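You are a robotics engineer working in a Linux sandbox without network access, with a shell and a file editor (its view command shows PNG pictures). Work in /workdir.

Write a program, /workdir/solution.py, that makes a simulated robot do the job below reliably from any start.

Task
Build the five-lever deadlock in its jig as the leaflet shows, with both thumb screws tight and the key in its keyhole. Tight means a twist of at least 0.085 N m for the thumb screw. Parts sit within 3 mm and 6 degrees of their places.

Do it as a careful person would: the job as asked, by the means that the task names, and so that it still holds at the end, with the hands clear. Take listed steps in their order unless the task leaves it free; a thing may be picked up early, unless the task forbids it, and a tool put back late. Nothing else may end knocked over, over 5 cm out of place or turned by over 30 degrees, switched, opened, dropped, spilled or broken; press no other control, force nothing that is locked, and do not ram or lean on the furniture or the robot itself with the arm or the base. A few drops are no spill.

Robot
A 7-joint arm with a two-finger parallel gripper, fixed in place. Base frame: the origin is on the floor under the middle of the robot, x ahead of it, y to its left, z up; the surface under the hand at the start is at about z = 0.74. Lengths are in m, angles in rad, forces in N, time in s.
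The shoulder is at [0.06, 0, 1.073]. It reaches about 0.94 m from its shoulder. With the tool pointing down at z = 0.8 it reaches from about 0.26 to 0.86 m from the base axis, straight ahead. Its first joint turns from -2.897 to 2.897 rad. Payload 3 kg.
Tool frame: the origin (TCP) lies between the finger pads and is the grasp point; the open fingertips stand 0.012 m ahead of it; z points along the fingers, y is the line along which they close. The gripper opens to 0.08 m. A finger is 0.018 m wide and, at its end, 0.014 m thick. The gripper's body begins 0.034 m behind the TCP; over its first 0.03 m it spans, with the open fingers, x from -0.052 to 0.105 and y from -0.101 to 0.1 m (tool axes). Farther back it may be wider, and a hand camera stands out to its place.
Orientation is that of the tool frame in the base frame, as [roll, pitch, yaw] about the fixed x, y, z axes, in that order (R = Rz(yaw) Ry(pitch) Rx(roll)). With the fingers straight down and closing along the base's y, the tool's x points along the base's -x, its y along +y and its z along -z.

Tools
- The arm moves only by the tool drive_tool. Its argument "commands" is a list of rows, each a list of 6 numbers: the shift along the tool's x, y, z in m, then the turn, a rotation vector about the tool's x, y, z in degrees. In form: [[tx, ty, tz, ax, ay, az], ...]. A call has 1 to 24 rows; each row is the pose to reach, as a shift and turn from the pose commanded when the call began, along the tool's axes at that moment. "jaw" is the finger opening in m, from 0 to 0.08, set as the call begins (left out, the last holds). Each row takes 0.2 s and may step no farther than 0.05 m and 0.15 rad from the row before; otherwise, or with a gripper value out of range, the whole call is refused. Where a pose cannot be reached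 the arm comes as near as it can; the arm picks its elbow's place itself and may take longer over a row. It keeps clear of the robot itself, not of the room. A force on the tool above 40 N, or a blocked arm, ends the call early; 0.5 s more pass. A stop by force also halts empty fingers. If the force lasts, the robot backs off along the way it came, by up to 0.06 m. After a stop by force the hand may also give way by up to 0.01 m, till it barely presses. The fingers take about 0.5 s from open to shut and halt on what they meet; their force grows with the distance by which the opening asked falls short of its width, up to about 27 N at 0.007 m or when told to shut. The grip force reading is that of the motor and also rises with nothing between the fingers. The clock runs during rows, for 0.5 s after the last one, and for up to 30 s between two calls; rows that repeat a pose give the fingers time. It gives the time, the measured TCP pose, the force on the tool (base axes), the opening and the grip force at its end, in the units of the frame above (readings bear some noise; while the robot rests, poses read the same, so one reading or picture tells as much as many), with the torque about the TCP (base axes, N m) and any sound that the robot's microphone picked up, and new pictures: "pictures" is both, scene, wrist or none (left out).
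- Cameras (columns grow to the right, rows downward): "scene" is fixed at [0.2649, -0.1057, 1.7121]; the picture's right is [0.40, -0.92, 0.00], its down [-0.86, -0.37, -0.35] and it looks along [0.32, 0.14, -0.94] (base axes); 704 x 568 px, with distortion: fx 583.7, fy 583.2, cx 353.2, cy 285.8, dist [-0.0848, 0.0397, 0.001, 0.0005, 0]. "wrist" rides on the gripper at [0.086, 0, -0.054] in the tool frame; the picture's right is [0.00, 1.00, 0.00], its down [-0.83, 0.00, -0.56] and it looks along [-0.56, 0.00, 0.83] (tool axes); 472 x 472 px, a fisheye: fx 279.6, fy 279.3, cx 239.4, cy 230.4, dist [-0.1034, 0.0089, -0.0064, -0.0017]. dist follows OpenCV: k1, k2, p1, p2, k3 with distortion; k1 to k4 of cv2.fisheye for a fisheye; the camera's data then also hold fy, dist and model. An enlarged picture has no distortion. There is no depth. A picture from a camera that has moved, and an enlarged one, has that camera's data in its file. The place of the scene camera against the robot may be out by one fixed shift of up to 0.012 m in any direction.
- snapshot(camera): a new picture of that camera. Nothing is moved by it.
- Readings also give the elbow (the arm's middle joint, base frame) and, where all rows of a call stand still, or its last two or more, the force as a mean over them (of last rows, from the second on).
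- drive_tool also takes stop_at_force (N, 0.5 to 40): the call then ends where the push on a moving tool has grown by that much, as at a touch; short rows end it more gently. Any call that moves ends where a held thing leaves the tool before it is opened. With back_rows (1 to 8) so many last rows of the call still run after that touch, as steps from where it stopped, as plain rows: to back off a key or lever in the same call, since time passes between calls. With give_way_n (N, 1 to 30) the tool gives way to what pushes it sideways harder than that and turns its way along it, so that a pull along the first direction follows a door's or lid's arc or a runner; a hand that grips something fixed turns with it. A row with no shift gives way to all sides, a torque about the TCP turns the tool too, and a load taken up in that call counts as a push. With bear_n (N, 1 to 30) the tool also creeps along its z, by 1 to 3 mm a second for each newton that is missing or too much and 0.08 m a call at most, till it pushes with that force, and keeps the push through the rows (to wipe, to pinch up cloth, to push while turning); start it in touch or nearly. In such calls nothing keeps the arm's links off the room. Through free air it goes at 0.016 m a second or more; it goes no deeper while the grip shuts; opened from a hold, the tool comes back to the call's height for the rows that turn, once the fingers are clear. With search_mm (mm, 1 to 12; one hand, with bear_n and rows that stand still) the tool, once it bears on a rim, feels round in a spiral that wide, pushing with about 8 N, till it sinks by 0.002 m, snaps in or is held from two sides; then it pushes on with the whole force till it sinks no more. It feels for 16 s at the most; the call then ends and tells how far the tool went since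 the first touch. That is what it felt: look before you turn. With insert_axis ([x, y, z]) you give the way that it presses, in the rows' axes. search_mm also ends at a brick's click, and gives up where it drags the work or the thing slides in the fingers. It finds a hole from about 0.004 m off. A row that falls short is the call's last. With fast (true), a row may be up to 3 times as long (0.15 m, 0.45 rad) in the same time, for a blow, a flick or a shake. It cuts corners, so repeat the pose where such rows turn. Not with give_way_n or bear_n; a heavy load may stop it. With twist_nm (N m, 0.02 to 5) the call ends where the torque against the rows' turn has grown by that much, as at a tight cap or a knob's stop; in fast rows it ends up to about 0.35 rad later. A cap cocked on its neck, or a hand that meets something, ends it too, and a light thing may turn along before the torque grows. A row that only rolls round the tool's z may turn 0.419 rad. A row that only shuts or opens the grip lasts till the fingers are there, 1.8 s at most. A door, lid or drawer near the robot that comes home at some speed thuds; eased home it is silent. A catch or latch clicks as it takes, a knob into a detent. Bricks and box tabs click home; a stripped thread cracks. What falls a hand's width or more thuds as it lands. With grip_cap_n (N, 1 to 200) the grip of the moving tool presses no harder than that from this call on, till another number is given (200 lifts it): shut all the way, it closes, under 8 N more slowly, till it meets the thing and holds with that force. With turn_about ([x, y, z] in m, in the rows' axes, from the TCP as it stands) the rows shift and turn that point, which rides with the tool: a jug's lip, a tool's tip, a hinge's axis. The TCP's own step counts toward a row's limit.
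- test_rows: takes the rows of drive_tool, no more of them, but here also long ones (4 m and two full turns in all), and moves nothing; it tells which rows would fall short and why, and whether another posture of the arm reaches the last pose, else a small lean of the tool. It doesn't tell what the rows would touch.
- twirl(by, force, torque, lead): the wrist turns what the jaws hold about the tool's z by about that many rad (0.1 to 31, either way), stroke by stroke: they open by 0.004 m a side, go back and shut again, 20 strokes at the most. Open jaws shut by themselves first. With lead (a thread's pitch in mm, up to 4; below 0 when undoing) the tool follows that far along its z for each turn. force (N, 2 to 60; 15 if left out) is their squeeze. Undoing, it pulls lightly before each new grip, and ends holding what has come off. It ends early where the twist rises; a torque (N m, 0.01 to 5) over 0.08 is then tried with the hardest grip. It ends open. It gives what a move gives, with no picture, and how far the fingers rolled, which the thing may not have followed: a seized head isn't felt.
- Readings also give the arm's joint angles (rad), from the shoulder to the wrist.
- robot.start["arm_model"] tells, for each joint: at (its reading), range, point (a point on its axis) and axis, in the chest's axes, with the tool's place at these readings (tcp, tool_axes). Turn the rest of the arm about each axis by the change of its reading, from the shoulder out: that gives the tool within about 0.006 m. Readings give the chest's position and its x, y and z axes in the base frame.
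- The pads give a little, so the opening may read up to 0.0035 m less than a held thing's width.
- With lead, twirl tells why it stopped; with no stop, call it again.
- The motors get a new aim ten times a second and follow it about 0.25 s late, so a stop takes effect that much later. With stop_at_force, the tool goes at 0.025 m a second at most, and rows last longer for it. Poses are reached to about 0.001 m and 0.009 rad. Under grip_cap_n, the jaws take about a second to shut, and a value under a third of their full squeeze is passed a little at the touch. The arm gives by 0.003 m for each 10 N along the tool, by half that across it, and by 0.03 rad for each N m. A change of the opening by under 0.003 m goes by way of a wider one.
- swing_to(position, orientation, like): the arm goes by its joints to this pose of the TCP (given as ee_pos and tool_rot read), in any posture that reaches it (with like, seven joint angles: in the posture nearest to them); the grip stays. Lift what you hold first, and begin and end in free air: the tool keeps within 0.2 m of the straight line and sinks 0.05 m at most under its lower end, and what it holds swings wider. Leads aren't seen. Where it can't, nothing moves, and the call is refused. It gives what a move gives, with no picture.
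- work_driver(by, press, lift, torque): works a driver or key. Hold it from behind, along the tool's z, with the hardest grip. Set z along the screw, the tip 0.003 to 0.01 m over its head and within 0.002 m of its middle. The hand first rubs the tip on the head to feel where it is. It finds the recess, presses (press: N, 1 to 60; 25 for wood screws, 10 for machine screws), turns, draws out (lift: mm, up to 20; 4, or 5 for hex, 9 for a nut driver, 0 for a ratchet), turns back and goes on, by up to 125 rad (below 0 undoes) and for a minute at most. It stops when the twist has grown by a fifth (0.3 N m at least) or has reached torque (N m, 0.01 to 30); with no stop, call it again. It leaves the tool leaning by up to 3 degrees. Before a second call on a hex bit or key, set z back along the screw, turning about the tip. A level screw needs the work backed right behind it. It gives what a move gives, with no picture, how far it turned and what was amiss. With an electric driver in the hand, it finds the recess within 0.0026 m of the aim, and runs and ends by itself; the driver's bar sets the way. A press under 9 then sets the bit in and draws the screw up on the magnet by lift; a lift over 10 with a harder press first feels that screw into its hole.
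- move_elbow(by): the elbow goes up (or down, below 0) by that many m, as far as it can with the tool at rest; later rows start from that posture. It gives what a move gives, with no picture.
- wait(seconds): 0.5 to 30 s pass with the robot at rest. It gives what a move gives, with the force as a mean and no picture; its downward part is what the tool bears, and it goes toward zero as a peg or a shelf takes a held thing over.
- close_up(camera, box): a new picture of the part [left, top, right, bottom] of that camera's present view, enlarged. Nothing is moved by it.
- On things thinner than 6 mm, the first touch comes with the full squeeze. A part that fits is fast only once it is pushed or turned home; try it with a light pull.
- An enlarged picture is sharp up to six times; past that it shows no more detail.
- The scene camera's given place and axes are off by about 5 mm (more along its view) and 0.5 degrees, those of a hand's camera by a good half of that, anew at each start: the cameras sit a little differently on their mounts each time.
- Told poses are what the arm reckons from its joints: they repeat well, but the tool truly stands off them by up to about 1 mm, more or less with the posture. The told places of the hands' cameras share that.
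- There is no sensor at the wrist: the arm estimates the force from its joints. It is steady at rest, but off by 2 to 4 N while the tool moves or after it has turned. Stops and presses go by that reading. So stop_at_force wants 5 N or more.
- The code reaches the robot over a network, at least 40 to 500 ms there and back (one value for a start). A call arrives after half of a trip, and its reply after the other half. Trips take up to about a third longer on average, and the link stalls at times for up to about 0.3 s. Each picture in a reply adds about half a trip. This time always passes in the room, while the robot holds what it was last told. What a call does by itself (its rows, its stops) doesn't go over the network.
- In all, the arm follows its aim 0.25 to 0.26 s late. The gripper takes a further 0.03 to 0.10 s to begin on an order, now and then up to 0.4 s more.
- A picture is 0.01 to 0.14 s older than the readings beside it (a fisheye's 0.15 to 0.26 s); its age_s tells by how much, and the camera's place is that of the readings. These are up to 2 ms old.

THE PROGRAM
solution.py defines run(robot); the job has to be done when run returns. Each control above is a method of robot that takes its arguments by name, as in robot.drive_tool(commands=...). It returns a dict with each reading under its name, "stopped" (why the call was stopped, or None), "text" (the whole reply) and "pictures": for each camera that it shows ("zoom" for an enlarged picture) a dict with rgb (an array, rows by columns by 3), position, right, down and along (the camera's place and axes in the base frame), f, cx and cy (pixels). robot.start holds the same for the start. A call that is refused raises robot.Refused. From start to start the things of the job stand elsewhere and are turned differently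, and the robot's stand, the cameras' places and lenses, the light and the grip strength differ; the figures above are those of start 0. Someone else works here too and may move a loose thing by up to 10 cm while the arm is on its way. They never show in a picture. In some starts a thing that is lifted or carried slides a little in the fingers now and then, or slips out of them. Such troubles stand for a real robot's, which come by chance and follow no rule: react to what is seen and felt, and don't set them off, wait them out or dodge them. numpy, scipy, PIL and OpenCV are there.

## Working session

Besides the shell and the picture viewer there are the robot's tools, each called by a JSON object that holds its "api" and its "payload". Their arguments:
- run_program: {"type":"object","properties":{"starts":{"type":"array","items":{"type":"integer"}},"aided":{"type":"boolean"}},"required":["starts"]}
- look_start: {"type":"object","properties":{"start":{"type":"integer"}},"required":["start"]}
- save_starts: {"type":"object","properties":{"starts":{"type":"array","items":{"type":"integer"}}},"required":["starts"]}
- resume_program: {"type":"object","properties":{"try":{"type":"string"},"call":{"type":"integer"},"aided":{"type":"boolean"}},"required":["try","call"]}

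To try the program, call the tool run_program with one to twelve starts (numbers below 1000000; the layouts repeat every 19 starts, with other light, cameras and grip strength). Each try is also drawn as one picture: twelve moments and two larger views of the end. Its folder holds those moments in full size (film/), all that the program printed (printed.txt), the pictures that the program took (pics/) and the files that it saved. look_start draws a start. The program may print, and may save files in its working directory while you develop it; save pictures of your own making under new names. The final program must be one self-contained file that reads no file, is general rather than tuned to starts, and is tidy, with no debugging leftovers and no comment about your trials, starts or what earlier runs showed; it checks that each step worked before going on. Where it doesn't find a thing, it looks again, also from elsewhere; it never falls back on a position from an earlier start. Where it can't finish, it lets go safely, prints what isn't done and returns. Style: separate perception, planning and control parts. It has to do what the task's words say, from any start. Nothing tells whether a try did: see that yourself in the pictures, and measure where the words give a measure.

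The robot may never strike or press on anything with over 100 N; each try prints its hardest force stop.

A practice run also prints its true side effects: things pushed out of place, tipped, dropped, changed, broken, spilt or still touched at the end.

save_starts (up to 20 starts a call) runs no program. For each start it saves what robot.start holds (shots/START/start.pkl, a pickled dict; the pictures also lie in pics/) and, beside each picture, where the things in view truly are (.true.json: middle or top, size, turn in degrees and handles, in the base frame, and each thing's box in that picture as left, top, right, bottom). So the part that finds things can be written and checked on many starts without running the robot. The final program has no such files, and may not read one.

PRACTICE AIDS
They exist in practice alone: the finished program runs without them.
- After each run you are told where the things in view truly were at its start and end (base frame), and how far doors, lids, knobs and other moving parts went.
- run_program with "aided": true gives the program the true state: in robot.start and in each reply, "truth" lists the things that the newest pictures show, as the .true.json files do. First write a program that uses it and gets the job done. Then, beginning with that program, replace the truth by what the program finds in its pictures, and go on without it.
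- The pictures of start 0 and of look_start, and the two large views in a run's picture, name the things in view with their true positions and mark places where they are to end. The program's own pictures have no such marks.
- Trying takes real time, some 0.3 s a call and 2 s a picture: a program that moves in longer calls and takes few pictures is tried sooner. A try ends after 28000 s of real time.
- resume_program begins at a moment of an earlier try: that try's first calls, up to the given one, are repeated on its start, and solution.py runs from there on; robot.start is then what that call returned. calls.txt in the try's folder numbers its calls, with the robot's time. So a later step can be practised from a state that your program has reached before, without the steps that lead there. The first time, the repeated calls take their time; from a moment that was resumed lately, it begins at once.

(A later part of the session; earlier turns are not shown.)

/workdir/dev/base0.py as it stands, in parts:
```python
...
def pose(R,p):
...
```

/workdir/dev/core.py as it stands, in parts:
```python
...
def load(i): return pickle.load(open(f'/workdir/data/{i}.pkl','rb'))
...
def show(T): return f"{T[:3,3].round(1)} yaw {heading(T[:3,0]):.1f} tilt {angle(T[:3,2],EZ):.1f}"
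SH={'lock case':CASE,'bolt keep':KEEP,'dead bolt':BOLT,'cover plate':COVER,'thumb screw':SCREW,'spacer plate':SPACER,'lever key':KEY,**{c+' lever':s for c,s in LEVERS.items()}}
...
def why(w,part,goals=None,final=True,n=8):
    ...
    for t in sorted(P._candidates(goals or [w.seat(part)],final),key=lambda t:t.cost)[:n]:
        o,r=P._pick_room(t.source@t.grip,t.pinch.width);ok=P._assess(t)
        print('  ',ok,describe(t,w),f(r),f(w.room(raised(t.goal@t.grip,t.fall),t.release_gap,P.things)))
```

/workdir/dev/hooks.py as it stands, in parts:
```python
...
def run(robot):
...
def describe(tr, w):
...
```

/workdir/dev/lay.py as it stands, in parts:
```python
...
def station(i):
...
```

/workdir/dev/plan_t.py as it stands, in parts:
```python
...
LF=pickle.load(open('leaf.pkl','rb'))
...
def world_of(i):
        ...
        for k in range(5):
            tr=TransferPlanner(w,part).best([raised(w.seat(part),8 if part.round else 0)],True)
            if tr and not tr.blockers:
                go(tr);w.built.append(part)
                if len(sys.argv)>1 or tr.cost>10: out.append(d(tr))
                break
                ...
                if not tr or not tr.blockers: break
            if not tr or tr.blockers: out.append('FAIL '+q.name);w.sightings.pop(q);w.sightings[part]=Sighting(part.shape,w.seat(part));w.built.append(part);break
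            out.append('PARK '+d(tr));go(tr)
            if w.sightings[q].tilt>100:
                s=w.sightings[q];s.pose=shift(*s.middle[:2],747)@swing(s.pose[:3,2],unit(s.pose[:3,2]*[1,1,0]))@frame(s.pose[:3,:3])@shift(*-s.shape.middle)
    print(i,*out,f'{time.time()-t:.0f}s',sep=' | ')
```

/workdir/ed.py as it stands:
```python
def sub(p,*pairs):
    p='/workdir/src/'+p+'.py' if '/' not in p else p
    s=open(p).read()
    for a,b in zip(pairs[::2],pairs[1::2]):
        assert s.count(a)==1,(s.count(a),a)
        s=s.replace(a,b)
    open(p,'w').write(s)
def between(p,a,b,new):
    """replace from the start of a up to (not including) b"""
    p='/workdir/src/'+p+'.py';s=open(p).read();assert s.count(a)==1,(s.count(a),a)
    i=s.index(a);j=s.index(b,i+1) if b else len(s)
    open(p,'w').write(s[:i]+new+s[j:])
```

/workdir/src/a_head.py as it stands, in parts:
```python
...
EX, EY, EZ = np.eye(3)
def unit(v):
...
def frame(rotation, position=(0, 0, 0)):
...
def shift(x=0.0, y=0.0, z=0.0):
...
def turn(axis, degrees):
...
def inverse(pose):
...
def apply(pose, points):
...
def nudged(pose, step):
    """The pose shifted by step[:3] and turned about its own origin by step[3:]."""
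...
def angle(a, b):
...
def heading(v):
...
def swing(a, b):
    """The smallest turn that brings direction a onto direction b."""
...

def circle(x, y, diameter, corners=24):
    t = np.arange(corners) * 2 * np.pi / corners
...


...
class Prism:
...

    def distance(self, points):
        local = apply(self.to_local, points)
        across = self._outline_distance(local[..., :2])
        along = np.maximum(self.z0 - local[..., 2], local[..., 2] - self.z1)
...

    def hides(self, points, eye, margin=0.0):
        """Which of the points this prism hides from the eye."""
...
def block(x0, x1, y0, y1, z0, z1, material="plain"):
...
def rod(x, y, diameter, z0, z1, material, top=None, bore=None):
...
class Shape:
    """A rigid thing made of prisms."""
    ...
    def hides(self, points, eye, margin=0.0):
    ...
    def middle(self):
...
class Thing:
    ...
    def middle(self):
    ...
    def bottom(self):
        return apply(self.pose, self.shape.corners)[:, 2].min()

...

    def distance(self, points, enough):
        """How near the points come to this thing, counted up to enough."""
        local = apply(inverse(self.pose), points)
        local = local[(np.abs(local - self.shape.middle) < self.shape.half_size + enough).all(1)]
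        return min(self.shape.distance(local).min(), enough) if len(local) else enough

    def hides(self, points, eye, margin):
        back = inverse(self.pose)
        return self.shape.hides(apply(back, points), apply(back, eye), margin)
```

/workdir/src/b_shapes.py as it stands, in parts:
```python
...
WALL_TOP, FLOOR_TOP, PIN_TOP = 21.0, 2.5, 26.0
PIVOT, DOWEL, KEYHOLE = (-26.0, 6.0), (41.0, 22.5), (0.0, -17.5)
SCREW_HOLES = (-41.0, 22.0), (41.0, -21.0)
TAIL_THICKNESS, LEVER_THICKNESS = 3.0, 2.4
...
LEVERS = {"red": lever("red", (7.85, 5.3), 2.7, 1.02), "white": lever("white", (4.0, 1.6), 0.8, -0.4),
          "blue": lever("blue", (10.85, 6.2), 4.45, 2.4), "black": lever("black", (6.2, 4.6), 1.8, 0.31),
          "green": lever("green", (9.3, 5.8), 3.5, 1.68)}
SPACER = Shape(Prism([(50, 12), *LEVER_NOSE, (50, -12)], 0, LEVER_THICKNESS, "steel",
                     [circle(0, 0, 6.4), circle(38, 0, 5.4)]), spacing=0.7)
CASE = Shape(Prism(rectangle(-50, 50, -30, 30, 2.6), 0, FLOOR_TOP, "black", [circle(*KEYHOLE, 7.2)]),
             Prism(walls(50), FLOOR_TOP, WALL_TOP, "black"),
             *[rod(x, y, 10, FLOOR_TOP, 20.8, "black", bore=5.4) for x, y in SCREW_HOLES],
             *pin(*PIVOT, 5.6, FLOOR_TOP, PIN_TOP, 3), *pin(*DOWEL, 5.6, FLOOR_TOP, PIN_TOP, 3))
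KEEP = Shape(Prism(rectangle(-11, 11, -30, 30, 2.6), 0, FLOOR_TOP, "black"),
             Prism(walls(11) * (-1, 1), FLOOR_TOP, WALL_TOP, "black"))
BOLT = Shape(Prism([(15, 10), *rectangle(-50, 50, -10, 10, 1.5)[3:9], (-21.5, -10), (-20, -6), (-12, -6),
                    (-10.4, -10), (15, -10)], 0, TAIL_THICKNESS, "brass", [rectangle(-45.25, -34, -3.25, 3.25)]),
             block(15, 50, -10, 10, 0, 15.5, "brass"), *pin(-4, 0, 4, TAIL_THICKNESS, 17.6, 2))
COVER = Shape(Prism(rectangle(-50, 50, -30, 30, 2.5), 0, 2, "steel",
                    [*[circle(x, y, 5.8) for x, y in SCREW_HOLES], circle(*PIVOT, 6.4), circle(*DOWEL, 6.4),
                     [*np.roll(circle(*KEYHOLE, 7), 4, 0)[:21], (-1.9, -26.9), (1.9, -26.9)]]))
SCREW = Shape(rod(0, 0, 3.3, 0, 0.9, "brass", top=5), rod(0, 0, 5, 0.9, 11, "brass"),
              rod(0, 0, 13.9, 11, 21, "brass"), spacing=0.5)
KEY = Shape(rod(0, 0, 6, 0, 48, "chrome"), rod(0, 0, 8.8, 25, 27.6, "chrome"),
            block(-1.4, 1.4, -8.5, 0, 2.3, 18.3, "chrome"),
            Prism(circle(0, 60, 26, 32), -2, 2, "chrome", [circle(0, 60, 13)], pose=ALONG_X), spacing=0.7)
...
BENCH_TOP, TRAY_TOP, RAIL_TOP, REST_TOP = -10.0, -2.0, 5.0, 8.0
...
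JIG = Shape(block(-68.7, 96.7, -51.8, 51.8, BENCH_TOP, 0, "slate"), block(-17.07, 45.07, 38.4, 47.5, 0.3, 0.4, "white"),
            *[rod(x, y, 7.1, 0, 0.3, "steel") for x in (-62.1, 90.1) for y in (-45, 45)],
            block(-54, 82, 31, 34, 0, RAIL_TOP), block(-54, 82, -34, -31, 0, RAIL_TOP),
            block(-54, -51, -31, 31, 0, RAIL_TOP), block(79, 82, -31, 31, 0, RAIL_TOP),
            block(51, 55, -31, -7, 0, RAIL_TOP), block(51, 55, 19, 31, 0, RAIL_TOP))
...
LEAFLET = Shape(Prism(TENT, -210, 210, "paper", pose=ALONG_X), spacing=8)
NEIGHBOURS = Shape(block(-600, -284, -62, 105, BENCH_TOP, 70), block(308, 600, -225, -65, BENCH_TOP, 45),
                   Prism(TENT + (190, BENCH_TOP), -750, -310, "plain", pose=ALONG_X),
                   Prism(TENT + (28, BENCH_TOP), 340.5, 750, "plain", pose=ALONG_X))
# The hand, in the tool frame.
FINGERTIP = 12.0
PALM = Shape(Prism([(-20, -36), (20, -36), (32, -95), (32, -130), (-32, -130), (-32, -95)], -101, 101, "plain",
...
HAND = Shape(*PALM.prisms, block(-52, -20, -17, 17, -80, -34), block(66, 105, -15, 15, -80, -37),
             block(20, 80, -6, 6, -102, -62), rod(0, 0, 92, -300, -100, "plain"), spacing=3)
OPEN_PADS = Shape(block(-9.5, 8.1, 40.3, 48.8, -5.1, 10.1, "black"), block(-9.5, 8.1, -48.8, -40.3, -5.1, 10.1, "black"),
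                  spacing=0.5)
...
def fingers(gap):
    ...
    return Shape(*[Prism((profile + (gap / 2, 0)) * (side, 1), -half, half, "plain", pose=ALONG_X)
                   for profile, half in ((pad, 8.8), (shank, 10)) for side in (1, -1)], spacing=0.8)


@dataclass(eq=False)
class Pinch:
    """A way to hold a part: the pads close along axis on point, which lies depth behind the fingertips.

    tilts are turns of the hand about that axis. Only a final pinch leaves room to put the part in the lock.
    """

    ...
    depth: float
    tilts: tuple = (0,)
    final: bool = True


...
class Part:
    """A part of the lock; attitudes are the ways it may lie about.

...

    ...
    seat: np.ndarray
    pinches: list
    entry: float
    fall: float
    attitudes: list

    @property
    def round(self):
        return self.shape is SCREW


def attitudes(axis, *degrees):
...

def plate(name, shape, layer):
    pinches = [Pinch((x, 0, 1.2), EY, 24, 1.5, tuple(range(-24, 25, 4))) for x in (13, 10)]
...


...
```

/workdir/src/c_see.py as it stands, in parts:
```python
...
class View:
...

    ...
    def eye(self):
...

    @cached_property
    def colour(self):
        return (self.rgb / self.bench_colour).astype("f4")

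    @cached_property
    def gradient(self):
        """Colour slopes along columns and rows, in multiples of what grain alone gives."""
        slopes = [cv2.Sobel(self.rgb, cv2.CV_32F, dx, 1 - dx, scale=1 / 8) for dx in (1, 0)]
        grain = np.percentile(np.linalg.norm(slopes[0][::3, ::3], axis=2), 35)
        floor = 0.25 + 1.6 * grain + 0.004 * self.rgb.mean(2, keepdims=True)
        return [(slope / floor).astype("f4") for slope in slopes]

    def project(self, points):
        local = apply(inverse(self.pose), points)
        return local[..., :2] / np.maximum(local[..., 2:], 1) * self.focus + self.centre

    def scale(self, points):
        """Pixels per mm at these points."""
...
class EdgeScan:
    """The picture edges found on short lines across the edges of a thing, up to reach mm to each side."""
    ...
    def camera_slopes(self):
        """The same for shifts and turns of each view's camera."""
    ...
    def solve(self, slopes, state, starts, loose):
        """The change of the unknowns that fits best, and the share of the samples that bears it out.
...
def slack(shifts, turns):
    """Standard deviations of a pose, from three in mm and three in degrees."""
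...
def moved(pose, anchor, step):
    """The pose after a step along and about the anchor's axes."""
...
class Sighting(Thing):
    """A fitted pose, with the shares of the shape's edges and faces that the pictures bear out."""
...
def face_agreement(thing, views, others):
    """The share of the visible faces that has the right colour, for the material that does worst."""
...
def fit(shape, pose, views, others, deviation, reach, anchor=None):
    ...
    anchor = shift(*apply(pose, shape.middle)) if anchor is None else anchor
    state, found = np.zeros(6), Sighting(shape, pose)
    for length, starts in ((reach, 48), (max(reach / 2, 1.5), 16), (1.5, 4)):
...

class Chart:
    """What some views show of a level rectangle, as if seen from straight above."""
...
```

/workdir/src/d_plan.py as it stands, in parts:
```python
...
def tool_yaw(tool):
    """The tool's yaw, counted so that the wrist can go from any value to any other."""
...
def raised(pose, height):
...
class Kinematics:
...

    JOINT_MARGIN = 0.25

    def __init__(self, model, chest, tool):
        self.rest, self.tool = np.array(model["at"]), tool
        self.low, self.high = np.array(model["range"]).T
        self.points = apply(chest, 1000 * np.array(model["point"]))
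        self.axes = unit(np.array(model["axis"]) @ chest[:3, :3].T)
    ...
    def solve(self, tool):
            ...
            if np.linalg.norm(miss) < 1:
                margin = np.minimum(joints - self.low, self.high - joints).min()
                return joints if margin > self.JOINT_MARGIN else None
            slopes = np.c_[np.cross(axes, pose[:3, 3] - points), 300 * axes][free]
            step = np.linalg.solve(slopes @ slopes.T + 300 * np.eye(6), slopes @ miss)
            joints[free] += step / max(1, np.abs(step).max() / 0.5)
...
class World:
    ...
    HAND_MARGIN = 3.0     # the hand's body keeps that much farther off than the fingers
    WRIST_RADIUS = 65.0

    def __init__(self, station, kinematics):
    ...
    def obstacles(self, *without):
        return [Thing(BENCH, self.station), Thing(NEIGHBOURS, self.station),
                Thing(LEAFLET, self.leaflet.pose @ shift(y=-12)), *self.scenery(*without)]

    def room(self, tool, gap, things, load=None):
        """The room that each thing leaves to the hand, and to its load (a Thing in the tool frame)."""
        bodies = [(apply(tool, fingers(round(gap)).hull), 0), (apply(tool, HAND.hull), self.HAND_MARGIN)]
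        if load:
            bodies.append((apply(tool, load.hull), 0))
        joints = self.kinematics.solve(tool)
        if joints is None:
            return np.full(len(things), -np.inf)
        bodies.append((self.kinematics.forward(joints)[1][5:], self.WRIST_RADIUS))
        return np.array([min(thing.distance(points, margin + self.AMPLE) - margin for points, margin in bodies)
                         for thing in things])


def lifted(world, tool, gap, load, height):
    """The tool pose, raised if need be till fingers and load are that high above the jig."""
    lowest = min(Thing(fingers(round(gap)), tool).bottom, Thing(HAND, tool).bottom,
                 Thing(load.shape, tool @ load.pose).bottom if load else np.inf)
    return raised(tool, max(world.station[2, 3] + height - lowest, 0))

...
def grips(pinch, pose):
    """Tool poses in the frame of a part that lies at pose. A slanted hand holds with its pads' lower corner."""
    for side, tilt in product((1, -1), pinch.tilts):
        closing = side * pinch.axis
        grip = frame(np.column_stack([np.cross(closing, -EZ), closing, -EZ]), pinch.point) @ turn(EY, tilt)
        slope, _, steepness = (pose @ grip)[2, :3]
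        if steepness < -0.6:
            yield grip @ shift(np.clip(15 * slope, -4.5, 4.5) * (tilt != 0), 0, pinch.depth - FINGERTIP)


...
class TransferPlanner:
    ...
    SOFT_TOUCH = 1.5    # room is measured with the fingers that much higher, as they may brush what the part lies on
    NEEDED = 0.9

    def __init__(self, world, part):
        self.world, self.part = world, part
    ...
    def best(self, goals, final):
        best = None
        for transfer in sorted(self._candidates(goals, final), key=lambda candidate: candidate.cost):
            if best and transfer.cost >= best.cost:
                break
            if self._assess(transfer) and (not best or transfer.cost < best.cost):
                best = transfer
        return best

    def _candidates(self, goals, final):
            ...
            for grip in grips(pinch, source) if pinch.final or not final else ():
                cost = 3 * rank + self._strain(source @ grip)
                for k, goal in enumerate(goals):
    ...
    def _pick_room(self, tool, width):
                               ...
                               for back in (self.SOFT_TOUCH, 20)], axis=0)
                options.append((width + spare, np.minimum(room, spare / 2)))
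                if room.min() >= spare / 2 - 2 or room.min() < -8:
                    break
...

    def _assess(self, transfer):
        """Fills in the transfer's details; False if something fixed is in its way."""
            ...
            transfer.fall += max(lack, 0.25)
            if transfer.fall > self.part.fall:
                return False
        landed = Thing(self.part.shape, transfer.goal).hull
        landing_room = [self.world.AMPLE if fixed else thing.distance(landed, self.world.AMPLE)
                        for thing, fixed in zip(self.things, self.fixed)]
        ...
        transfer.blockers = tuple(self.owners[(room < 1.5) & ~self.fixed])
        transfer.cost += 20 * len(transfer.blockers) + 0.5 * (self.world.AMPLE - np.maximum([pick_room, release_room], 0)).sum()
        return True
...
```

```bash
cd /workdir/dev; cat > q.py <<'E'
from plan_t import *
import json,collections
A=collections.defaultdict(list);e=[]
for i in range(19):
    J=C[i][0];T=list(load(i)['truth'])
    for f in glob.glob(f'../shots/{i}/pics/*.true.json'):
        j=json.load(open(f));T+=j if isinstance(j,list) else j['things']
    for t in T:
        if t['name'] in SH or 'centre' not in t: continue
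        c=apply(inverse(J),1e3*np.array(t['centre']));A[t['name']].append([*c[:2],*(1e3*np.array(t['size'][:2])),t['foot_top_z'][1]*1e3-750])
    t=next(t for t in T if t['name']=='deadlock leaflet');P=shift(*(1e3*np.array(t['centre'][:2])),740)@turn(EZ,t['yaw'])@shift(0,-96.5)
    d=inverse(P)@LF[i];e.append([d[0,3],d[1,3],heading(d[:3,0])])
for n,v in A.items():
    v=np.array(v)
    if abs(v[:,0]).min()<480: print(n,len(v),v.min(0).round(),v.max(0).round())
print(np.array(e).T.round(1))
E
python q.py | tr -s ' '
```

```text
locking bar 29 [-363. -33. 23. 14. 13.] [-359. -28. 23. 14. 13.]
rivet 35 [-315. -32. 8. 8. 32.] [-311. 20. 8. 8. 32.]
shackle 19 [-386. 54. 44. 10. 63.] [-382. 57. 44. 10. 63.]
lock cylinder 6 [-410. -32. 16. 16. 18.] [-408. -29. 16. 16. 18.]
deadlock leaflet 19 [-78. 272. 420. 193. 255.] [ 97. 323. 420. 193. 255.]
face cap 33 [ 344. -113. 30. 30. 9.] [ 347. -109. 30. 30. 9.]
detent ring 45 [ 332. -182. 28. 28. 6.] [ 335. -179. 28. 28. 6.]
contact rotor 37 [ 388. -183. 22. 22. 16.] [ 392. -178. 22. 22. 16.]
ignition housing 21 [ 427. -113. 64. 39. 40.] [ 431. -108. 64. 39. 40.]
switch base 12 [ 448. -189. 32. 47. 22.] [ 451. -185. 32. 47. 22.]
[[ 0. -1.4 -1.3 1.9 -1.5 -1.5 -1.4 1.9 9.2 -3.1 -3. -1.2 1.8 -3.1 -1.3 0.1 -0.6 0.6 1.9]
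 [ 3.3 4.3 5.7 2.8 3.2 5.1 6.6 4.5 14. 4.1 4.2 4.5 5.1 5.4 4.5 5.2 5.9 1.2 4.5]
 [ 0. -0.5 0.1 -0.1 -0.4 0.3 0.5 -0.1 -0.3 0.4 0.4 0.4 0.5 -0.3 0.6 0.2 0.5 0.5 0.7]]
```

```bash
cd /workdir && python - <<'E'
from ed import *
sub('b_shapes','''block(-600, -284, -62, 105, BENCH_TOP, 70), block(308, 600, -225, -65, BENCH_TOP, 45),
''','''block(-600, -284, -62, 105, BENCH_TOP, 0), block(-600, -305, -45, 70, 0, 35),
                   block(-420, -355, 45, 67, 0, 66),
                   block(308, 600, -225, -65, BENCH_TOP, 18), block(390, 600, -225, -65, 0, 43),
''')
between('b_shapes','def plate(',None,'''def tilts(most, step):
    return tuple(range(-most, most + 1, step))


def plate(name, shape, layer):
    height = FLOOR_TOP + TAIL_THICKNESS + layer * LEVER_THICKNESS
    return Part(name, shape, shift(*PIVOT, height), PIN_TOP - height, WALL_TOP + 2.6 - height, attitudes(EX, 35, -35),
                [*[Pinch((x, 0, 1.2), EY, 24, 1.7, tilts(24, 4)) for x in (13, 10)],
                 *[Pinch((21, 0, 1.2), EX, 58, depth, ANY_TILT, final=False) for depth in (5, 1.5)]])


ANY_TILT = tilts(180, 5)
LOCK_CASE = Part("lock case", CASE, shift(), RAIL_TOP, 1.5, attitudes(EX),
                 [Pinch((x, 0, 15), EY, 60, 7, tilts(30, 10)) for x in (0, 18, -18)])
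BOLT_KEEP = Part("bolt keep", KEEP, shift(67), RAIL_TOP, 1.5, attitudes(EY),
                 [Pinch((0, 0, 15), EY, 60, 7, tilts(30, 10)), Pinch((0, 0, 10.5), EY, 60, 5, ANY_TILT, final=False),
                  Pinch((0, -17, 15), EX, 22, 7, tilts(30, 10), final=False)])
DEAD_BOLT = Part("dead bolt", BOLT, shift(16.5, PIVOT[1], FLOOR_TOP), PIN_TOP - FLOOR_TOP, 12, attitudes(EX, 35, -35),
                 [Pinch((38.5, 0, 13), EY, 20, 3, tilts(10, 5)),
                  *[Pinch((x, 0, 8), EY, 20, 4, tilts(40, 5), final=False) for x in (24, 40)],
                  Pinch((5, 0, 1.5), EY, 20, 1.5, tilts(40, 5), final=False)])
STACK = [plate(f"{colour} lever", shape, layer) for layer, (colour, shape) in enumerate(LEVERS.items())]
SPACER_PLATE = plate("spacer plate", SPACER, len(STACK))
COVER_PLATE = Part("cover plate", COVER, shift(z=WALL_TOP), PIN_TOP - WALL_TOP, 3, attitudes(EX),
                   [*[Pinch((x, 0, 1), EY, 60, 1.6, tilts(15, 5)) for x in (0, 12, -12)],
                    *[Pinch((x, 0, 1), EY, 60, 6, tilts(40, 5), final=False) for x in (20, -20, 38, -38)]])
THUMB_SCREWS = [Part(f"thumb screw {k + 1}", SCREW, shift(*hole, WALL_TOP - 9), 11, 12, attitudes(EX, 90, 180),
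                     [Pinch((0, 0, 18), EY, 14, 3), Pinch((0, 0, 16), EY, 14, 5, ANY_TILT)])
                for k, hole in enumerate(SCREW_HOLES)]
LEVER_KEY = Part("key", KEY, shift(*KEYHOLE), WALL_TOP + 2, 3, attitudes(EY, 90, -90),
                 [Pinch((0, 0, 64), EX, 4, 8), Pinch((0, 0, 60), EY, 26, 2, ANY_TILT)])
LEAFLET_ORDER = [LOCK_CASE, BOLT_KEEP, DEAD_BOLT, *STACK, SPACER_PLATE, COVER_PLATE, *THUMB_SCREWS, LEVER_KEY]
''')
sub('b_shapes','''    pinches: list
    entry: float
    fall: float
    attitudes: list
''','''    entry: float
    fall: float
    attitudes: list
    pinches: list
''')
sub('d_plan','shift(y=-12)','shift(y=-6)','''        self.low, self.high = np.array(model["range"]).T
''','''        self.low, self.high = (np.array(model["range"]) + (self.JOINT_MARGIN, -self.JOINT_MARGIN)).T
        self.low[3] = self.LEAST_ELBOW_BEND
''','''    JOINT_MARGIN = 0.25
''','''    JOINT_MARGIN = 0.15
    LEAST_ELBOW_BEND = 0.6
''','''                margin = np.minimum(joints - self.low, self.high - joints).min()
                return joints if margin > self.JOINT_MARGIN else None
''','''                return joints if np.all((self.low < joints) & (joints < self.high)) else None
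''','300 * np.eye(6)','30 * np.eye(6)')
sub('/workdir/dev/plan_t.py','raised(w.seat(part),8 if part.round else 0)','w.seat(part)','w.sightings.pop(q);','w.sightings[q]=Sighting(q.shape,w.station@shift(0,-200,-10));')
E
cd dev; python plan_t.py | sed 's/ | blur p0 c1[0-9] o9 f[0-9.]* t[0-9/]*//'
```

```text
0 | PARK thu2 p0 c-4 o14 f0.0 t1/0 | blur p1 c19 o9 f13.2 t16/16 | 9s
1 | blur p1 c19 o9 f13.1 t16/16 | PARK blar p2 c20 o9 f8.8 t18/20 | PARK spae p3 c9 o14 f4.0 t11/15 | FAIL thumb screw 2 | 25s
2 | FAIL dead bolt | blur p1 c18 o9 f13.2 t16/16 | FAIL cover plate | 9s
3 | deat p0 c16 o9 f9.9 t5/5 | blur p1 c19 o9 f13.2 t16/16 | 6s
4 | PARK redr p2 c22 o9 f8.7 t2/40 | blur p1 c19 o9 f13.2 t16/16 | spae p0 c14 o9 f5.3 t4/4 | 12s
5 | PARK whir p2 c9 o14 f9.6 t16/25 | blur p1 c18 o9 f13.2 t16/16 | PARK grer p2 c7 o14 f7.8 t18/15 | spae p0 c14 o9 f5.3 t4/4 | 11s
6 | PARK redr p2 c38 o5 f8.8 t18/20 | PARK whir p2 c9 o14 f9.9 t5/40 | 11s
7 | PARK thu1 p0 c-4 o14 f0.0 t0/0 | blur p1 c20 o9 f12.9 t12/12 | PARK grer p3 c11 o14 f5.5 t4/30 | PARK spae p3 c12 o14 f1.1 t1/0 | 19s
8 | PARK thu1 p1 c6 o14 f0.0 t15/15 | FAIL dead bolt | FAIL spacer plate | FAIL cover plate | PARK thu1 p1 c3 o14 f0.0 t0/0 | PARK thu1 p1 c4 o14 f0.0 t0/0 | PARK thu1 p1 c4 o14 f0.0 t0/0 | PARK thu1 p1 c4 o14 f0.0 t0/0 | PARK thu1 p1 c4 o14 f0.0 t0/0 | 19s
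9 | PARK thu2 p0 c-4 o14 f0.0 t0/0 | blur p1 c19 o9 f13.2 t16/16 | PARK grer p3 c9 o14 f4.1 t14/15 | 15s
10 | PARK thu1 p0 c-4 o14 f0.0 t1/0 | PARK thu2 p0 c-4 o14 f0.0 t1/0 | 14s
11 | PARK redr p0 c4 o14 f2.9 t24/24 | spae p0 c14 o9 f5.3 t4/4 | FAIL cover plate | 15s
12 | FAIL thumb screw 1 | 16s
13 | PARK thu2 p0 c-4 o14 f0.0 t1/0 | blur p1 c18 o9 f13.2 t16/16 | PARK grer p2 c7 o14 f7.8 t23/15 | 11s
14 | PARK deat p0 c-2 o14 f0.0 t2/0 | 6s
15 | PARK thu2 p0 c-4 o14 f0.0 t1/0 | deat p0 c16 o9 f9.9 t5/5 | blur p1 c35 o5 f13.2 t16/16 | 10s
16 | PARK thu2 p0 c-4 o14 f0.0 t1/0 | blur p1 c18 o9 f13.2 t16/16 | FAIL thumb screw 1 | 20s
17 | PARK thu1 p0 c-4 o14 f0.0 t0/0 | FAIL dead bolt | blur p1 c19 o9 f13.2 t16/16 | 17s
18 | PARK deat p0 c-3 o14 f0.0 t2/0 | blur p1 c19 o9 f13.2 t16/16 | 7s
```

```bash
cd /workdir && python - <<'E'
from ed import *
sub('b_shapes','''    tilts: tuple = (0,)
''','''    tilts: tuple = (0,)
    skews: tuple = (0,)
''','''    tilts are turns of the hand about that axis. Only a final pinch leaves room to put the part in the lock.
''','''    tilts turn the hand about that axis, skews put one finger lower than the other.
    Only a final pinch leaves room to put the part in the lock.
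''','''*[Pinch((x, 0, 1), EY, 60, 6, tilts(40, 5), final=False) for x in (20, -20, 38, -38)]''',
'''*[Pinch((x, 0, 1), EY, 60, 5, tilts(45, 5), tilts(6, 3), False) for x in (25, -25, 42, -42)]''',
'''                  *[Pinch((x, 0, 8), EY, 20, 4, tilts(40, 5), final=False) for x in (24, 40)],
                  Pinch((5, 0, 1.5), EY, 20, 1.5, tilts(40, 5), final=False)])''',
'''                  *[Pinch((x, 0, 8), EY, 20, 4, tilts(40, 10), tilts(20, 10), False) for x in (24, 40)],
                  *[Pinch((-4, 0, 11), turn(EZ, yaw)[:3, 0], 4, 4, tilts(40, 10), final=False) for yaw in range(0, 180, 30)]])''')
sub('d_plan','''    for side, tilt in product((1, -1), pinch.tilts):
        closing = side * pinch.axis
        grip = frame(np.column_stack([np.cross(closing, -EZ), closing, -EZ]), pinch.point) @ turn(EY, tilt)
''','''    for side, tilt, skew in product((1, -1), pinch.tilts, pinch.skews):
        closing = side * pinch.axis
        grip = frame(np.column_stack([np.cross(closing, -EZ), closing, -EZ]), pinch.point) @ turn(EX, skew) @ turn(EY, tilt)
''','cost = 3 * rank + self._strain(source @ grip)','cost = 3 * min(rank, 3) + 30 * abs(grip[2, 1]) + self._strain(source @ grip)')
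E
cd dev; cat > q.py <<'E'
from plan_t import *
for i,p,fin in ((2,COVER_PLATE,0),(8,COVER_PLATE,0),(11,COVER_PLATE,0),(2,DEAD_BOLT,0),(8,DEAD_BOLT,0),(17,DEAD_BOLT,0),(8,SPACER_PLATE,0),(1,THUMB_SCREWS[1],0),(12,THUMB_SCREWS[0],0),(16,THUMB_SCREWS[0],0),(11,STACK[0],1),(11,STACK[2],1)):
    w=world_of(i);print(i,p.name,show(inverse(w.station)@w.sightings[p].pose),np.linalg.norm(w.sightings[p].middle[:2]-[60,0]).round());
    for q in LEAFLET_ORDER[:LEAFLET_ORDER.index(p)]:
        if i!=17: w.sightings[q]=Sighting(q.shape,w.seat(q));w.built.append(q)
    g=[w.seat(p)] if fin else parking_poses(w,p);P=TransferPlanner(w,p);t=P.best(g,fin)
    if t: print('  OK',describe(t,w),w.kinematics.solve(t.source@t.grip),t.grip[2,1]);continue
    names=['bench','neigh','leaf','jig','trays','leaf2']+[q.name for q in w.sightings if q is not p]
    for k,(o,r) in sorted(P.picks.items(),key=lambda kv:-kv[1][1][P.fixed].min())[:3]:
        T=np.frombuffer(k).reshape(4,4);print('   ',len(P.picks),round(tool_yaw(T)-w.facing),round(angle(T[:3,2],-EZ)),o,{names[k]:round(float(r[k]),1) for k in np.flatnonzero(r<1.5)[:4]})
E
python q.py
```

```text
2 cover plate [-179.8   91.5    8.4] yaw 9.0 tilt 0.4 834.0
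    802 99 8 65 {}
    802 -81 8 65 {}
    802 100 12 65 {}
8 cover plate [-178.5   93.9    8.5] yaw -0.7 tilt 0.5 858.0
    802 90 30 69 {}
    802 -90 30 69 {}
    802 -89 35 69 {}
11 cover plate [-183.8  102.2    8.7] yaw 0.1 tilt 0.3 827.0
    802 90 15 74 {}
    802 90 20 74 {}
    802 90 20 74 {}
2 dead bolt [-55.8 171.  -10.6] yaw 15.1 tilt 0.7 866.0
  OK dead bolt to [ -25. -160.  -10.] p8 cost11 o14 f0.0 t31/30 y165/60  [ 1.08  1.45  0.    0.64 -0.46  0.64 -2.27] 0.0
8 dead bolt [-51.2 143.5  -4.5] yaw -137.7 tilt 6.2 853.0
  OK dead bolt to [  -0. -140.  -10.] p8 cost11 o14 f0.0 t23/20 y11/105  [1.1  1.36 0.   0.77 0.1  0.62 0.05] 0.0
17 dead bolt [-60.6  54.3   0.2] yaw 7.6 tilt 32.6 734.0
  OK dead bolt to [-175. -180.  -10.] p3 cost8 o14 f0.0 t14/20 y8/-0  [ 0.95  1.15  0.    1.    0.13  1.2  -0.05] 0.0
8 spacer plate [129.1 103.6  -1.8] yaw -1.9 tilt 0.9 771.0
    136 -2 11 72 {'trays': 0.2, 'key': 0.7}
    136 178 11 72 {'trays': 0.2, 'key': 0.7}
    136 -2 16 72 {'trays': 0.1}
1 thumb screw 2 [229.5 238.4  -9. ] yaw 69.2 tilt 0.6 852.0
    396 25 25 28 {'neigh': -1.4}
    396 185 26 28 {'neigh': -0.1, 'leaf': -2.4}
    396 185 31 28 {'neigh': -0.9, 'key': -4.6}
12 thumb screw 1 [265.8 144.6  -1.8] yaw -8.4 tilt 0.8 745.0
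    396 -67 4 28 {'key': 0.7}
    396 -87 1 28 {'key': 0.3}
    396 -67 1 28 {'key': 0.3}
16 thumb screw 1 [-99.7 -27.1  18.5] yaw 32.9 tilt 179.6 629.0
    378 -42 1 28 {'trays': 1.0}
    378 138 1 28 {'trays': 1.0}
    378 158 1 28 {'trays': 1.0}
11 red lever [209.   17.1   8.5] yaw -3.8 tilt 0.4 690.0
    52 86 24 38 {}
    52 86 24 38 {}
    52 86 20 38 {}
11 blue lever [210.1  82.    8.3] yaw 0.0 tilt 0.3 756.0
  OK blue lever to [-26.   6.  10.] p0 cost17 o9 f13.2 t16/16 y90/90  [ 0.7   1.05  0.    1.23 -0.37  0.87 -1.42] 0.0
```

```bash
cd /workdir && python - <<'E'
from ed import *
sub('b_shapes','on point, which lies depth behind the fingertips.','on point, and their tips reach depth below it.',
'[*[Pinch((x, 0, 1.2), EY, 24, 1.7, tilts(24, 4)) for x in (13, 10)],','[*[Pinch((x, 0, 1.2), EY, 24, depth, tilts(24, 4)) for depth in (2.5, 1.5) for x in (13, 10)],',
'WALL_TOP + 2.6','WALL_TOP + 3.4','EY, 60, 1.6, tilts(15, 5)) for x in (0, 12, -12)','EY, 60, depth, tilts(15, 5)) for x in (0, 12, -12) for depth in (2.3, 1.3)',
'PIN_TOP - WALL_TOP, 3,','PIN_TOP - WALL_TOP, 3.4,','EY, 60, 5, tilts(45, 5)','EY, 60, 7, tilts(45, 5)',
'Pinch((0, 0, 16), EY, 14, 5, ANY_TILT)]','*[Pinch((0, 0, 16), EY, 14, depth, ANY_TILT) for depth in (6.3, 4)]]')
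sub('d_plan','''            yield grip @ shift(np.clip(15 * slope, -4.5, 4.5) * (tilt != 0), 0, pinch.depth - FINGERTIP)
''','''            aside = np.clip(15 * slope, -4.5, 4.5) if tilt else 0
            corner = abs(slope) * (PAD_HALF_WIDTH - abs(aside)) if tilt else 0
            yield grip @ shift(aside, 0, (corner - pinch.depth) / steepness - FINGERTIP)
''','forward(joints)[1][5:], self.WRIST_RADIUS','forward(joints)[1][5:6], self.WRIST_RADIUS',
'if self._assess(transfer) and','if self._assess(transfer, self.part.fall if final else self.LONGEST_FALL) and',
'def _assess(self, transfer):','def _assess(self, transfer, longest_fall):','transfer.fall > self.part.fall:','transfer.fall > longest_fall:',
'''    NEEDED = 0.9
''','''    NEEDED = 0.9
    LONGEST_FALL = 12.0
''','transfer.cost += 20 * len(transfer.blockers) +','transfer.cost += 20 * len(transfer.blockers) + 0.3 * transfer.fall\n        transfer.cost +=',
'np.maximum([pick_room, release_room], 0)','np.clip([pick_room, release_room], 0, self.world.AMPLE)',
'''                options.append((width + spare, np.minimum(room, spare / 2)))
''','''                room[0] = min(room[0], spare / 2)
                options.append((width + spare, room))
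''')
sub('b_shapes','FINGERTIP = 12.0','FINGERTIP, PAD_HALF_WIDTH = 12.0, 8.8','(pad, 8.8)','(pad, PAD_HALF_WIDTH)')
sub('/workdir/dev/core.py','P._assess(t)','P._assess(t,part.fall if final else 12)')
E
cd dev; python plan_t.py 
```

```text
Still running in the background as job /tmp/bash_jobs.1000/d38cbbab1bda (pid 2987).
```

```bash
kill -- -$(cat /tmp/bash_jobs.1000/d38cbbab1bda/pid); cat /tmp/bash_jobs.1000/d38cbbab1bda/stdout; cd /workdir/dev; cat > q.py <<'E'
from plan_t import *
import cProfile,pstats
print(len(fingers(30).hull),len(HAND.hull),len(CASE.hull))
w=world_of(4);p=STACK[0]
cProfile.run('TransferPlanner(w,p).best(parking_poses(w,p),False)','/tmp/p');pstats.Stats('/tmp/p').sort_stats('cumtime').print_stats(14)
E
python q.py | cut -c1-130 | grep -v '^$'
```

```text
1385 2195 4286
Wed Dec 23 04:35:31 2026    /tmp/p
         2970284 function calls (2961308 primitive calls) in 5.991 seconds
   Ordered by: cumulative time
   List reduced from 240 to 14 due to restriction <14>
   ncalls  tottime  percall  cumtime  percall filename:lineno(function)
        1    0.000    0.000    5.991    5.991 {built-in method builtins.exec}
        1    0.000    0.000    5.991    5.991 <string>:1(<module>)
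        1    0.001    0.001    5.818    5.818 /workdir/src/d_plan.py:235(best)
      842    0.015    0.000    5.604    0.007 /workdir/src/d_plan.py:277(_assess)
      860    0.017    0.000    5.465    0.006 /workdir/src/d_plan.py:112(room)
    39156    0.709    0.000    3.754    0.000 /workdir/src/a_head.py:353(distance)
16193/12498    0.014    0.000    3.727    0.000 {built-in method builtins.min}
    47808    0.022    0.000    3.547    0.000 /workdir/src/d_plan.py:121(<genexpr>)
      842    0.009    0.000    2.716    0.003 /workdir/src/d_plan.py:262(_pick_room)
     3695    0.023    0.000    1.646    0.000 /workdir/src/a_head.py:236(distance)
    23420    0.372    0.000    1.623    0.000 /workdir/src/a_head.py:141(distance)
      860    0.110    0.000    1.599    0.002 /workdir/src/d_plan.py:61(solve)
    23442    0.661    0.000    1.051    0.000 /workdir/src/a_head.py:133(_outline_distance)
    99118    0.742    0.000    0.753    0.000 /workdir/src/a_head.py:48(apply)
```

```bash
cd /workdir && python - <<'E'
from ed import *
between('a_head','''    @property
    def hull(self):
        return apply(self.pose''','''    def hides(self, points, eye, margin):
        back''','''    @cached_property
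    def box(self):
        corners = apply(self.pose, self.shape.corners)
        return corners.min(0), corners.max(0)

    def distance(self, points, enough):
        """How near the points come to this thing, counted up to enough."""
        local = apply(inverse(self.pose), points)
        return self.shape.distance(local[near_box(local, self.shape.corners, enough)], enough)

    def clearance(self, other, enough):
        """The same for the surface of another thing."""
        if np.max([self.box[0] - other.box[1], other.box[0] - self.box[1]]) > enough:
            return enough
        return self.distance(apply(other.pose, other.shape.hull), enough)

''')
sub('a_head','''    def distance(self, points):
        return np.min([prism.distance(points) for prism in self.prisms], axis=0)
''','''    def distance(self, points, enough):
        near = [(prism, points[near_box(points, prism.corners, enough)]) for prism in self.prisms if len(points)]
        return min([enough, *[prism.distance(some).min() for prism, some in near if len(some)]])
''','''
    @cached_property
    def half_size(self):
        return self.corners.max(0) - self.middle
''','','''def circle(x''','''def near_box(points, corners, margin):
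    return ((points > corners.min(0) - margin) & (points < corners.max(0) + margin)).all(1)


def circle(x''','''@dataclass(eq=False)
class Thing:''','''@dataclass(eq=False, frozen=True)
class Thing:''','return apply(self.pose, self.shape.corners)[:, 2].min()','return self.box[0][2]')
sub('c_see','''@dataclass(eq=False)
class Sighting''','''@dataclass(eq=False, frozen=True)
class Sighting''')
between('c_see','    state, found = np.zeros(6)','class Chart','''    state, thing = np.zeros(6), Thing(shape, pose)
    for length, starts in ((reach, 48), (max(reach / 2, 1.5), 16), (1.5, 4)):
        scan = EdgeScan([(thing, view) for view in views], others, length, 220)
        if len(scan) < 25:
            return Sighting(shape, pose)
        slopes = scan.slopes(anchor @ shift(*(state * deviation)[:3])) * deviation
        change, support = scan.solve(slopes, state, starts, len(views) if len(views) > 1 else 0)
        state += change
        thing = Thing(shape, moved(pose, anchor, state * deviation))
    return Sighting(shape, thing.pose, support, face_agreement(thing, views, others))


def calibrate(jig_pose, jig_views, pads, pad_views):
    """Fits the jig and the error of the hand camera's mount together, and corrects the views."""
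    deviation = np.r_[slack((6, 6, 4), (0.1, 0.1, 2)), slack((2.5, 2.5, 5), (0.3, 0.3, 0.3))]
    state, jig = np.zeros(12), Thing(JIG, jig_pose)
    for reach, starts in ((9, 200), (6, 100), (3, 40), (1.5, 10), (1.5, 1)):
        scan = EdgeScan([(jig, view) for view in jig_views] + [(pads, view) for view in pad_views], (), reach, 250)
        on_jig = scan.sight[:, None] < len(jig_views)
        slopes = np.c_[scan.slopes(jig.pose) * on_jig, sum(scan.camera_slopes())] * deviation
        change, support = scan.solve(slopes, state, starts, 0)
        state += change
        jig = Thing(JIG, moved(jig_pose, jig_pose, (state * deviation)[:6]))
        mount_error = nudged(np.eye(4), (state * deviation)[6:])
        for view in scan.views:
            view.pose = view.told_pose @ mount_error
    return Sighting(JIG, jig.pose, support, face_agreement(jig, jig_views, ())), mount_error


''')
between('d_plan','        bodies = [(apply(tool, fingers','def lifted','''        joints = self.kinematics.solve(tool)
        if joints is None:
            return np.full(len(things), -np.inf)
        wrist = shift(*self.kinematics.forward(joints)[1][5])
        bodies = [(Thing(fingers(round(gap)), tool), 0), (Thing(HAND, tool), self.HAND_MARGIN),
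                  (Thing(WRIST, wrist), self.HAND_MARGIN)]
        if load:
            bodies.append((Thing(load.shape, tool @ load.pose), 0))
        return np.array([min(thing.clearance(body, margin + self.AMPLE) - margin for body, margin in bodies)
                         for thing in things])


''')
sub('d_plan','    WRIST_RADIUS = 65.0\n','','transfer.goal).hull','transfer.goal)','thing.distance(landed,','thing.clearance(landed,',
'''        best = None
        for transfer in sorted(self._candidates(goals, final), key=lambda candidate: candidate.cost):
            if best and transfer.cost >= best.cost:
                break
            if self._assess(transfer, self.part.fall if final else self.LONGEST_FALL) and (not best or transfer.cost < best.cost):
                best = transfer
        return best
''','''        feasible = {}
        for transfer in sorted(self._candidates(goals, final), key=lambda candidate: candidate.cost):
            if id(transfer.grip) not in feasible and self._assess(transfer, self.part.fall if final else self.LONGEST_FALL):
                feasible[id(transfer.grip)] = transfer
            if sum(not option.blockers for option in feasible.values()) >= self.SHORTLIST:
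                break
        return min(feasible.values(), key=lambda option: option.cost, default=None)
''','''    LONGEST_FALL = 12.0
''','''    LONGEST_FALL = 12.0
    SHORTLIST = 12
''')
sub('b_shapes','OPEN_PADS =','WRIST = Shape(rod(0, 0, 120, -60, 60, "plain"), spacing=6)\nOPEN_PADS =')
sub('/workdir/dev/plan_t.py','s=w.sightings[q];s.pose=shift(*s.middle[:2],747)@swing(s.pose[:3,2],unit(s.pose[:3,2]*[1,1,0]))@frame(s.pose[:3,:3])@shift(*-s.shape.middle)','s=w.sightings[q];w.sightings[q]=Sighting(s.shape,shift(*s.middle[:2],747)@swing(s.pose[:3,2],unit(s.pose[:3,2]*[1,1,0]))@frame(s.pose[:3,:3])@shift(*-s.shape.middle))',
'if len(sys.argv)>1 or tr.cost>10','if len(sys.argv)==2 or tr.cost>16',"sep=' | ')","sep=' | ',flush=True)")
E
cd dev; timeout 500 python plan_t.py $(seq 0 9) > /tmp/a & timeout 500 python plan_t.py $(seq 10 18) >/tmp/b; wait; cat /tmp/a /tmp/b
```

```text
0 | PARK thu2 p0 c0 o14 f0.0 t1/0 | 17s
1 | PARK blar p5 c14 o9 f1.3 t28/10 | PARK spae p5 c13 o14 f2.0 t16/10 | 26s
2 | PARK deat p8 c15 o14 f0.0 t31/30 | FAIL cover plate | 25s
3 | 9s
4 | PARK redr p5 c16 o9 f1.3 t28/10 | redr p2 c17 o14 f16.6 t0/0 | 12s
5 | PARK whir p5 c15 o14 f4.0 t21/20 | PARK grer p5 c13 o14 f0.0 t28/5 | 14s
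6 | PARK redr p5 c17 o5 f2.8 t23/15 | redr p2 c17 o14 f16.6 t0/0 | PARK whir p5 c15 o14 f5.2 t20/25 | whir p2 c16 o14 f14.2 t0/0 | 13s
7 | PARK thu1 p0 c0 o14 f0.0 t0/0 | PARK grer p5 c15 o9 f0.2 t27/5 | PARK spae p5 c15 o14 f1.1 t1/0 | 26s
8 | PARK thu1 p1 c10 o14 f0.0 t20/20 | PARK deat p3 c13 o14 f0.0 t25/20 | PARK spae p5 c16 o14 f1.0 t21/20 | PARK cove p8 c23 o9 f9.2 t30/30 | PARK thu1 p1 c8 o14 f0.0 t0/0 | thu1 p1 c19 o14 f11.8 t45/45 | 32s
9 | PARK thu2 p0 c0 o14 f0.0 t0/0 | PARK grer p5 c13 o14 f0.6 t23/5 | 21s
10 | PARK thu1 p0 c0 o14 f0.0 t1/0 | PARK thu2 p0 c0 o14 f0.0 t1/0 | 26s
11 | PARK cove p8 c15 o14 f6.7 t15/15 | 16s
12 | 17s
13 | PARK thu2 p0 c0 o14 f0.0 t1/0 | PARK grer p5 c13 o14 f1.3 t28/10 | 19s
14 | PARK deat p0 c1 o14 f0.0 t6/5 | 11s
15 | PARK thu2 p0 c0 o14 f0.0 t1/0 | 17s
16 | PARK thu2 p0 c0 o14 f0.0 t1/0 | PARK thu1 p2 c16 o14 f0.0 t45/20 | PARK thu1 p1 c9 o14 f0.0 t0/0 | PARK thu1 p1 c9 o14 f0.0 t0/0 | thu1 p2 c25 o14 f9.5 t45/45 | 31s
17 | PARK thu1 p0 c0 o14 f0.0 t0/0 | PARK deat p3 c11 o14 f0.0 t14/20 | 21s
18 | PARK deat p0 c1 o14 f0.0 t2/0 | 10s
```

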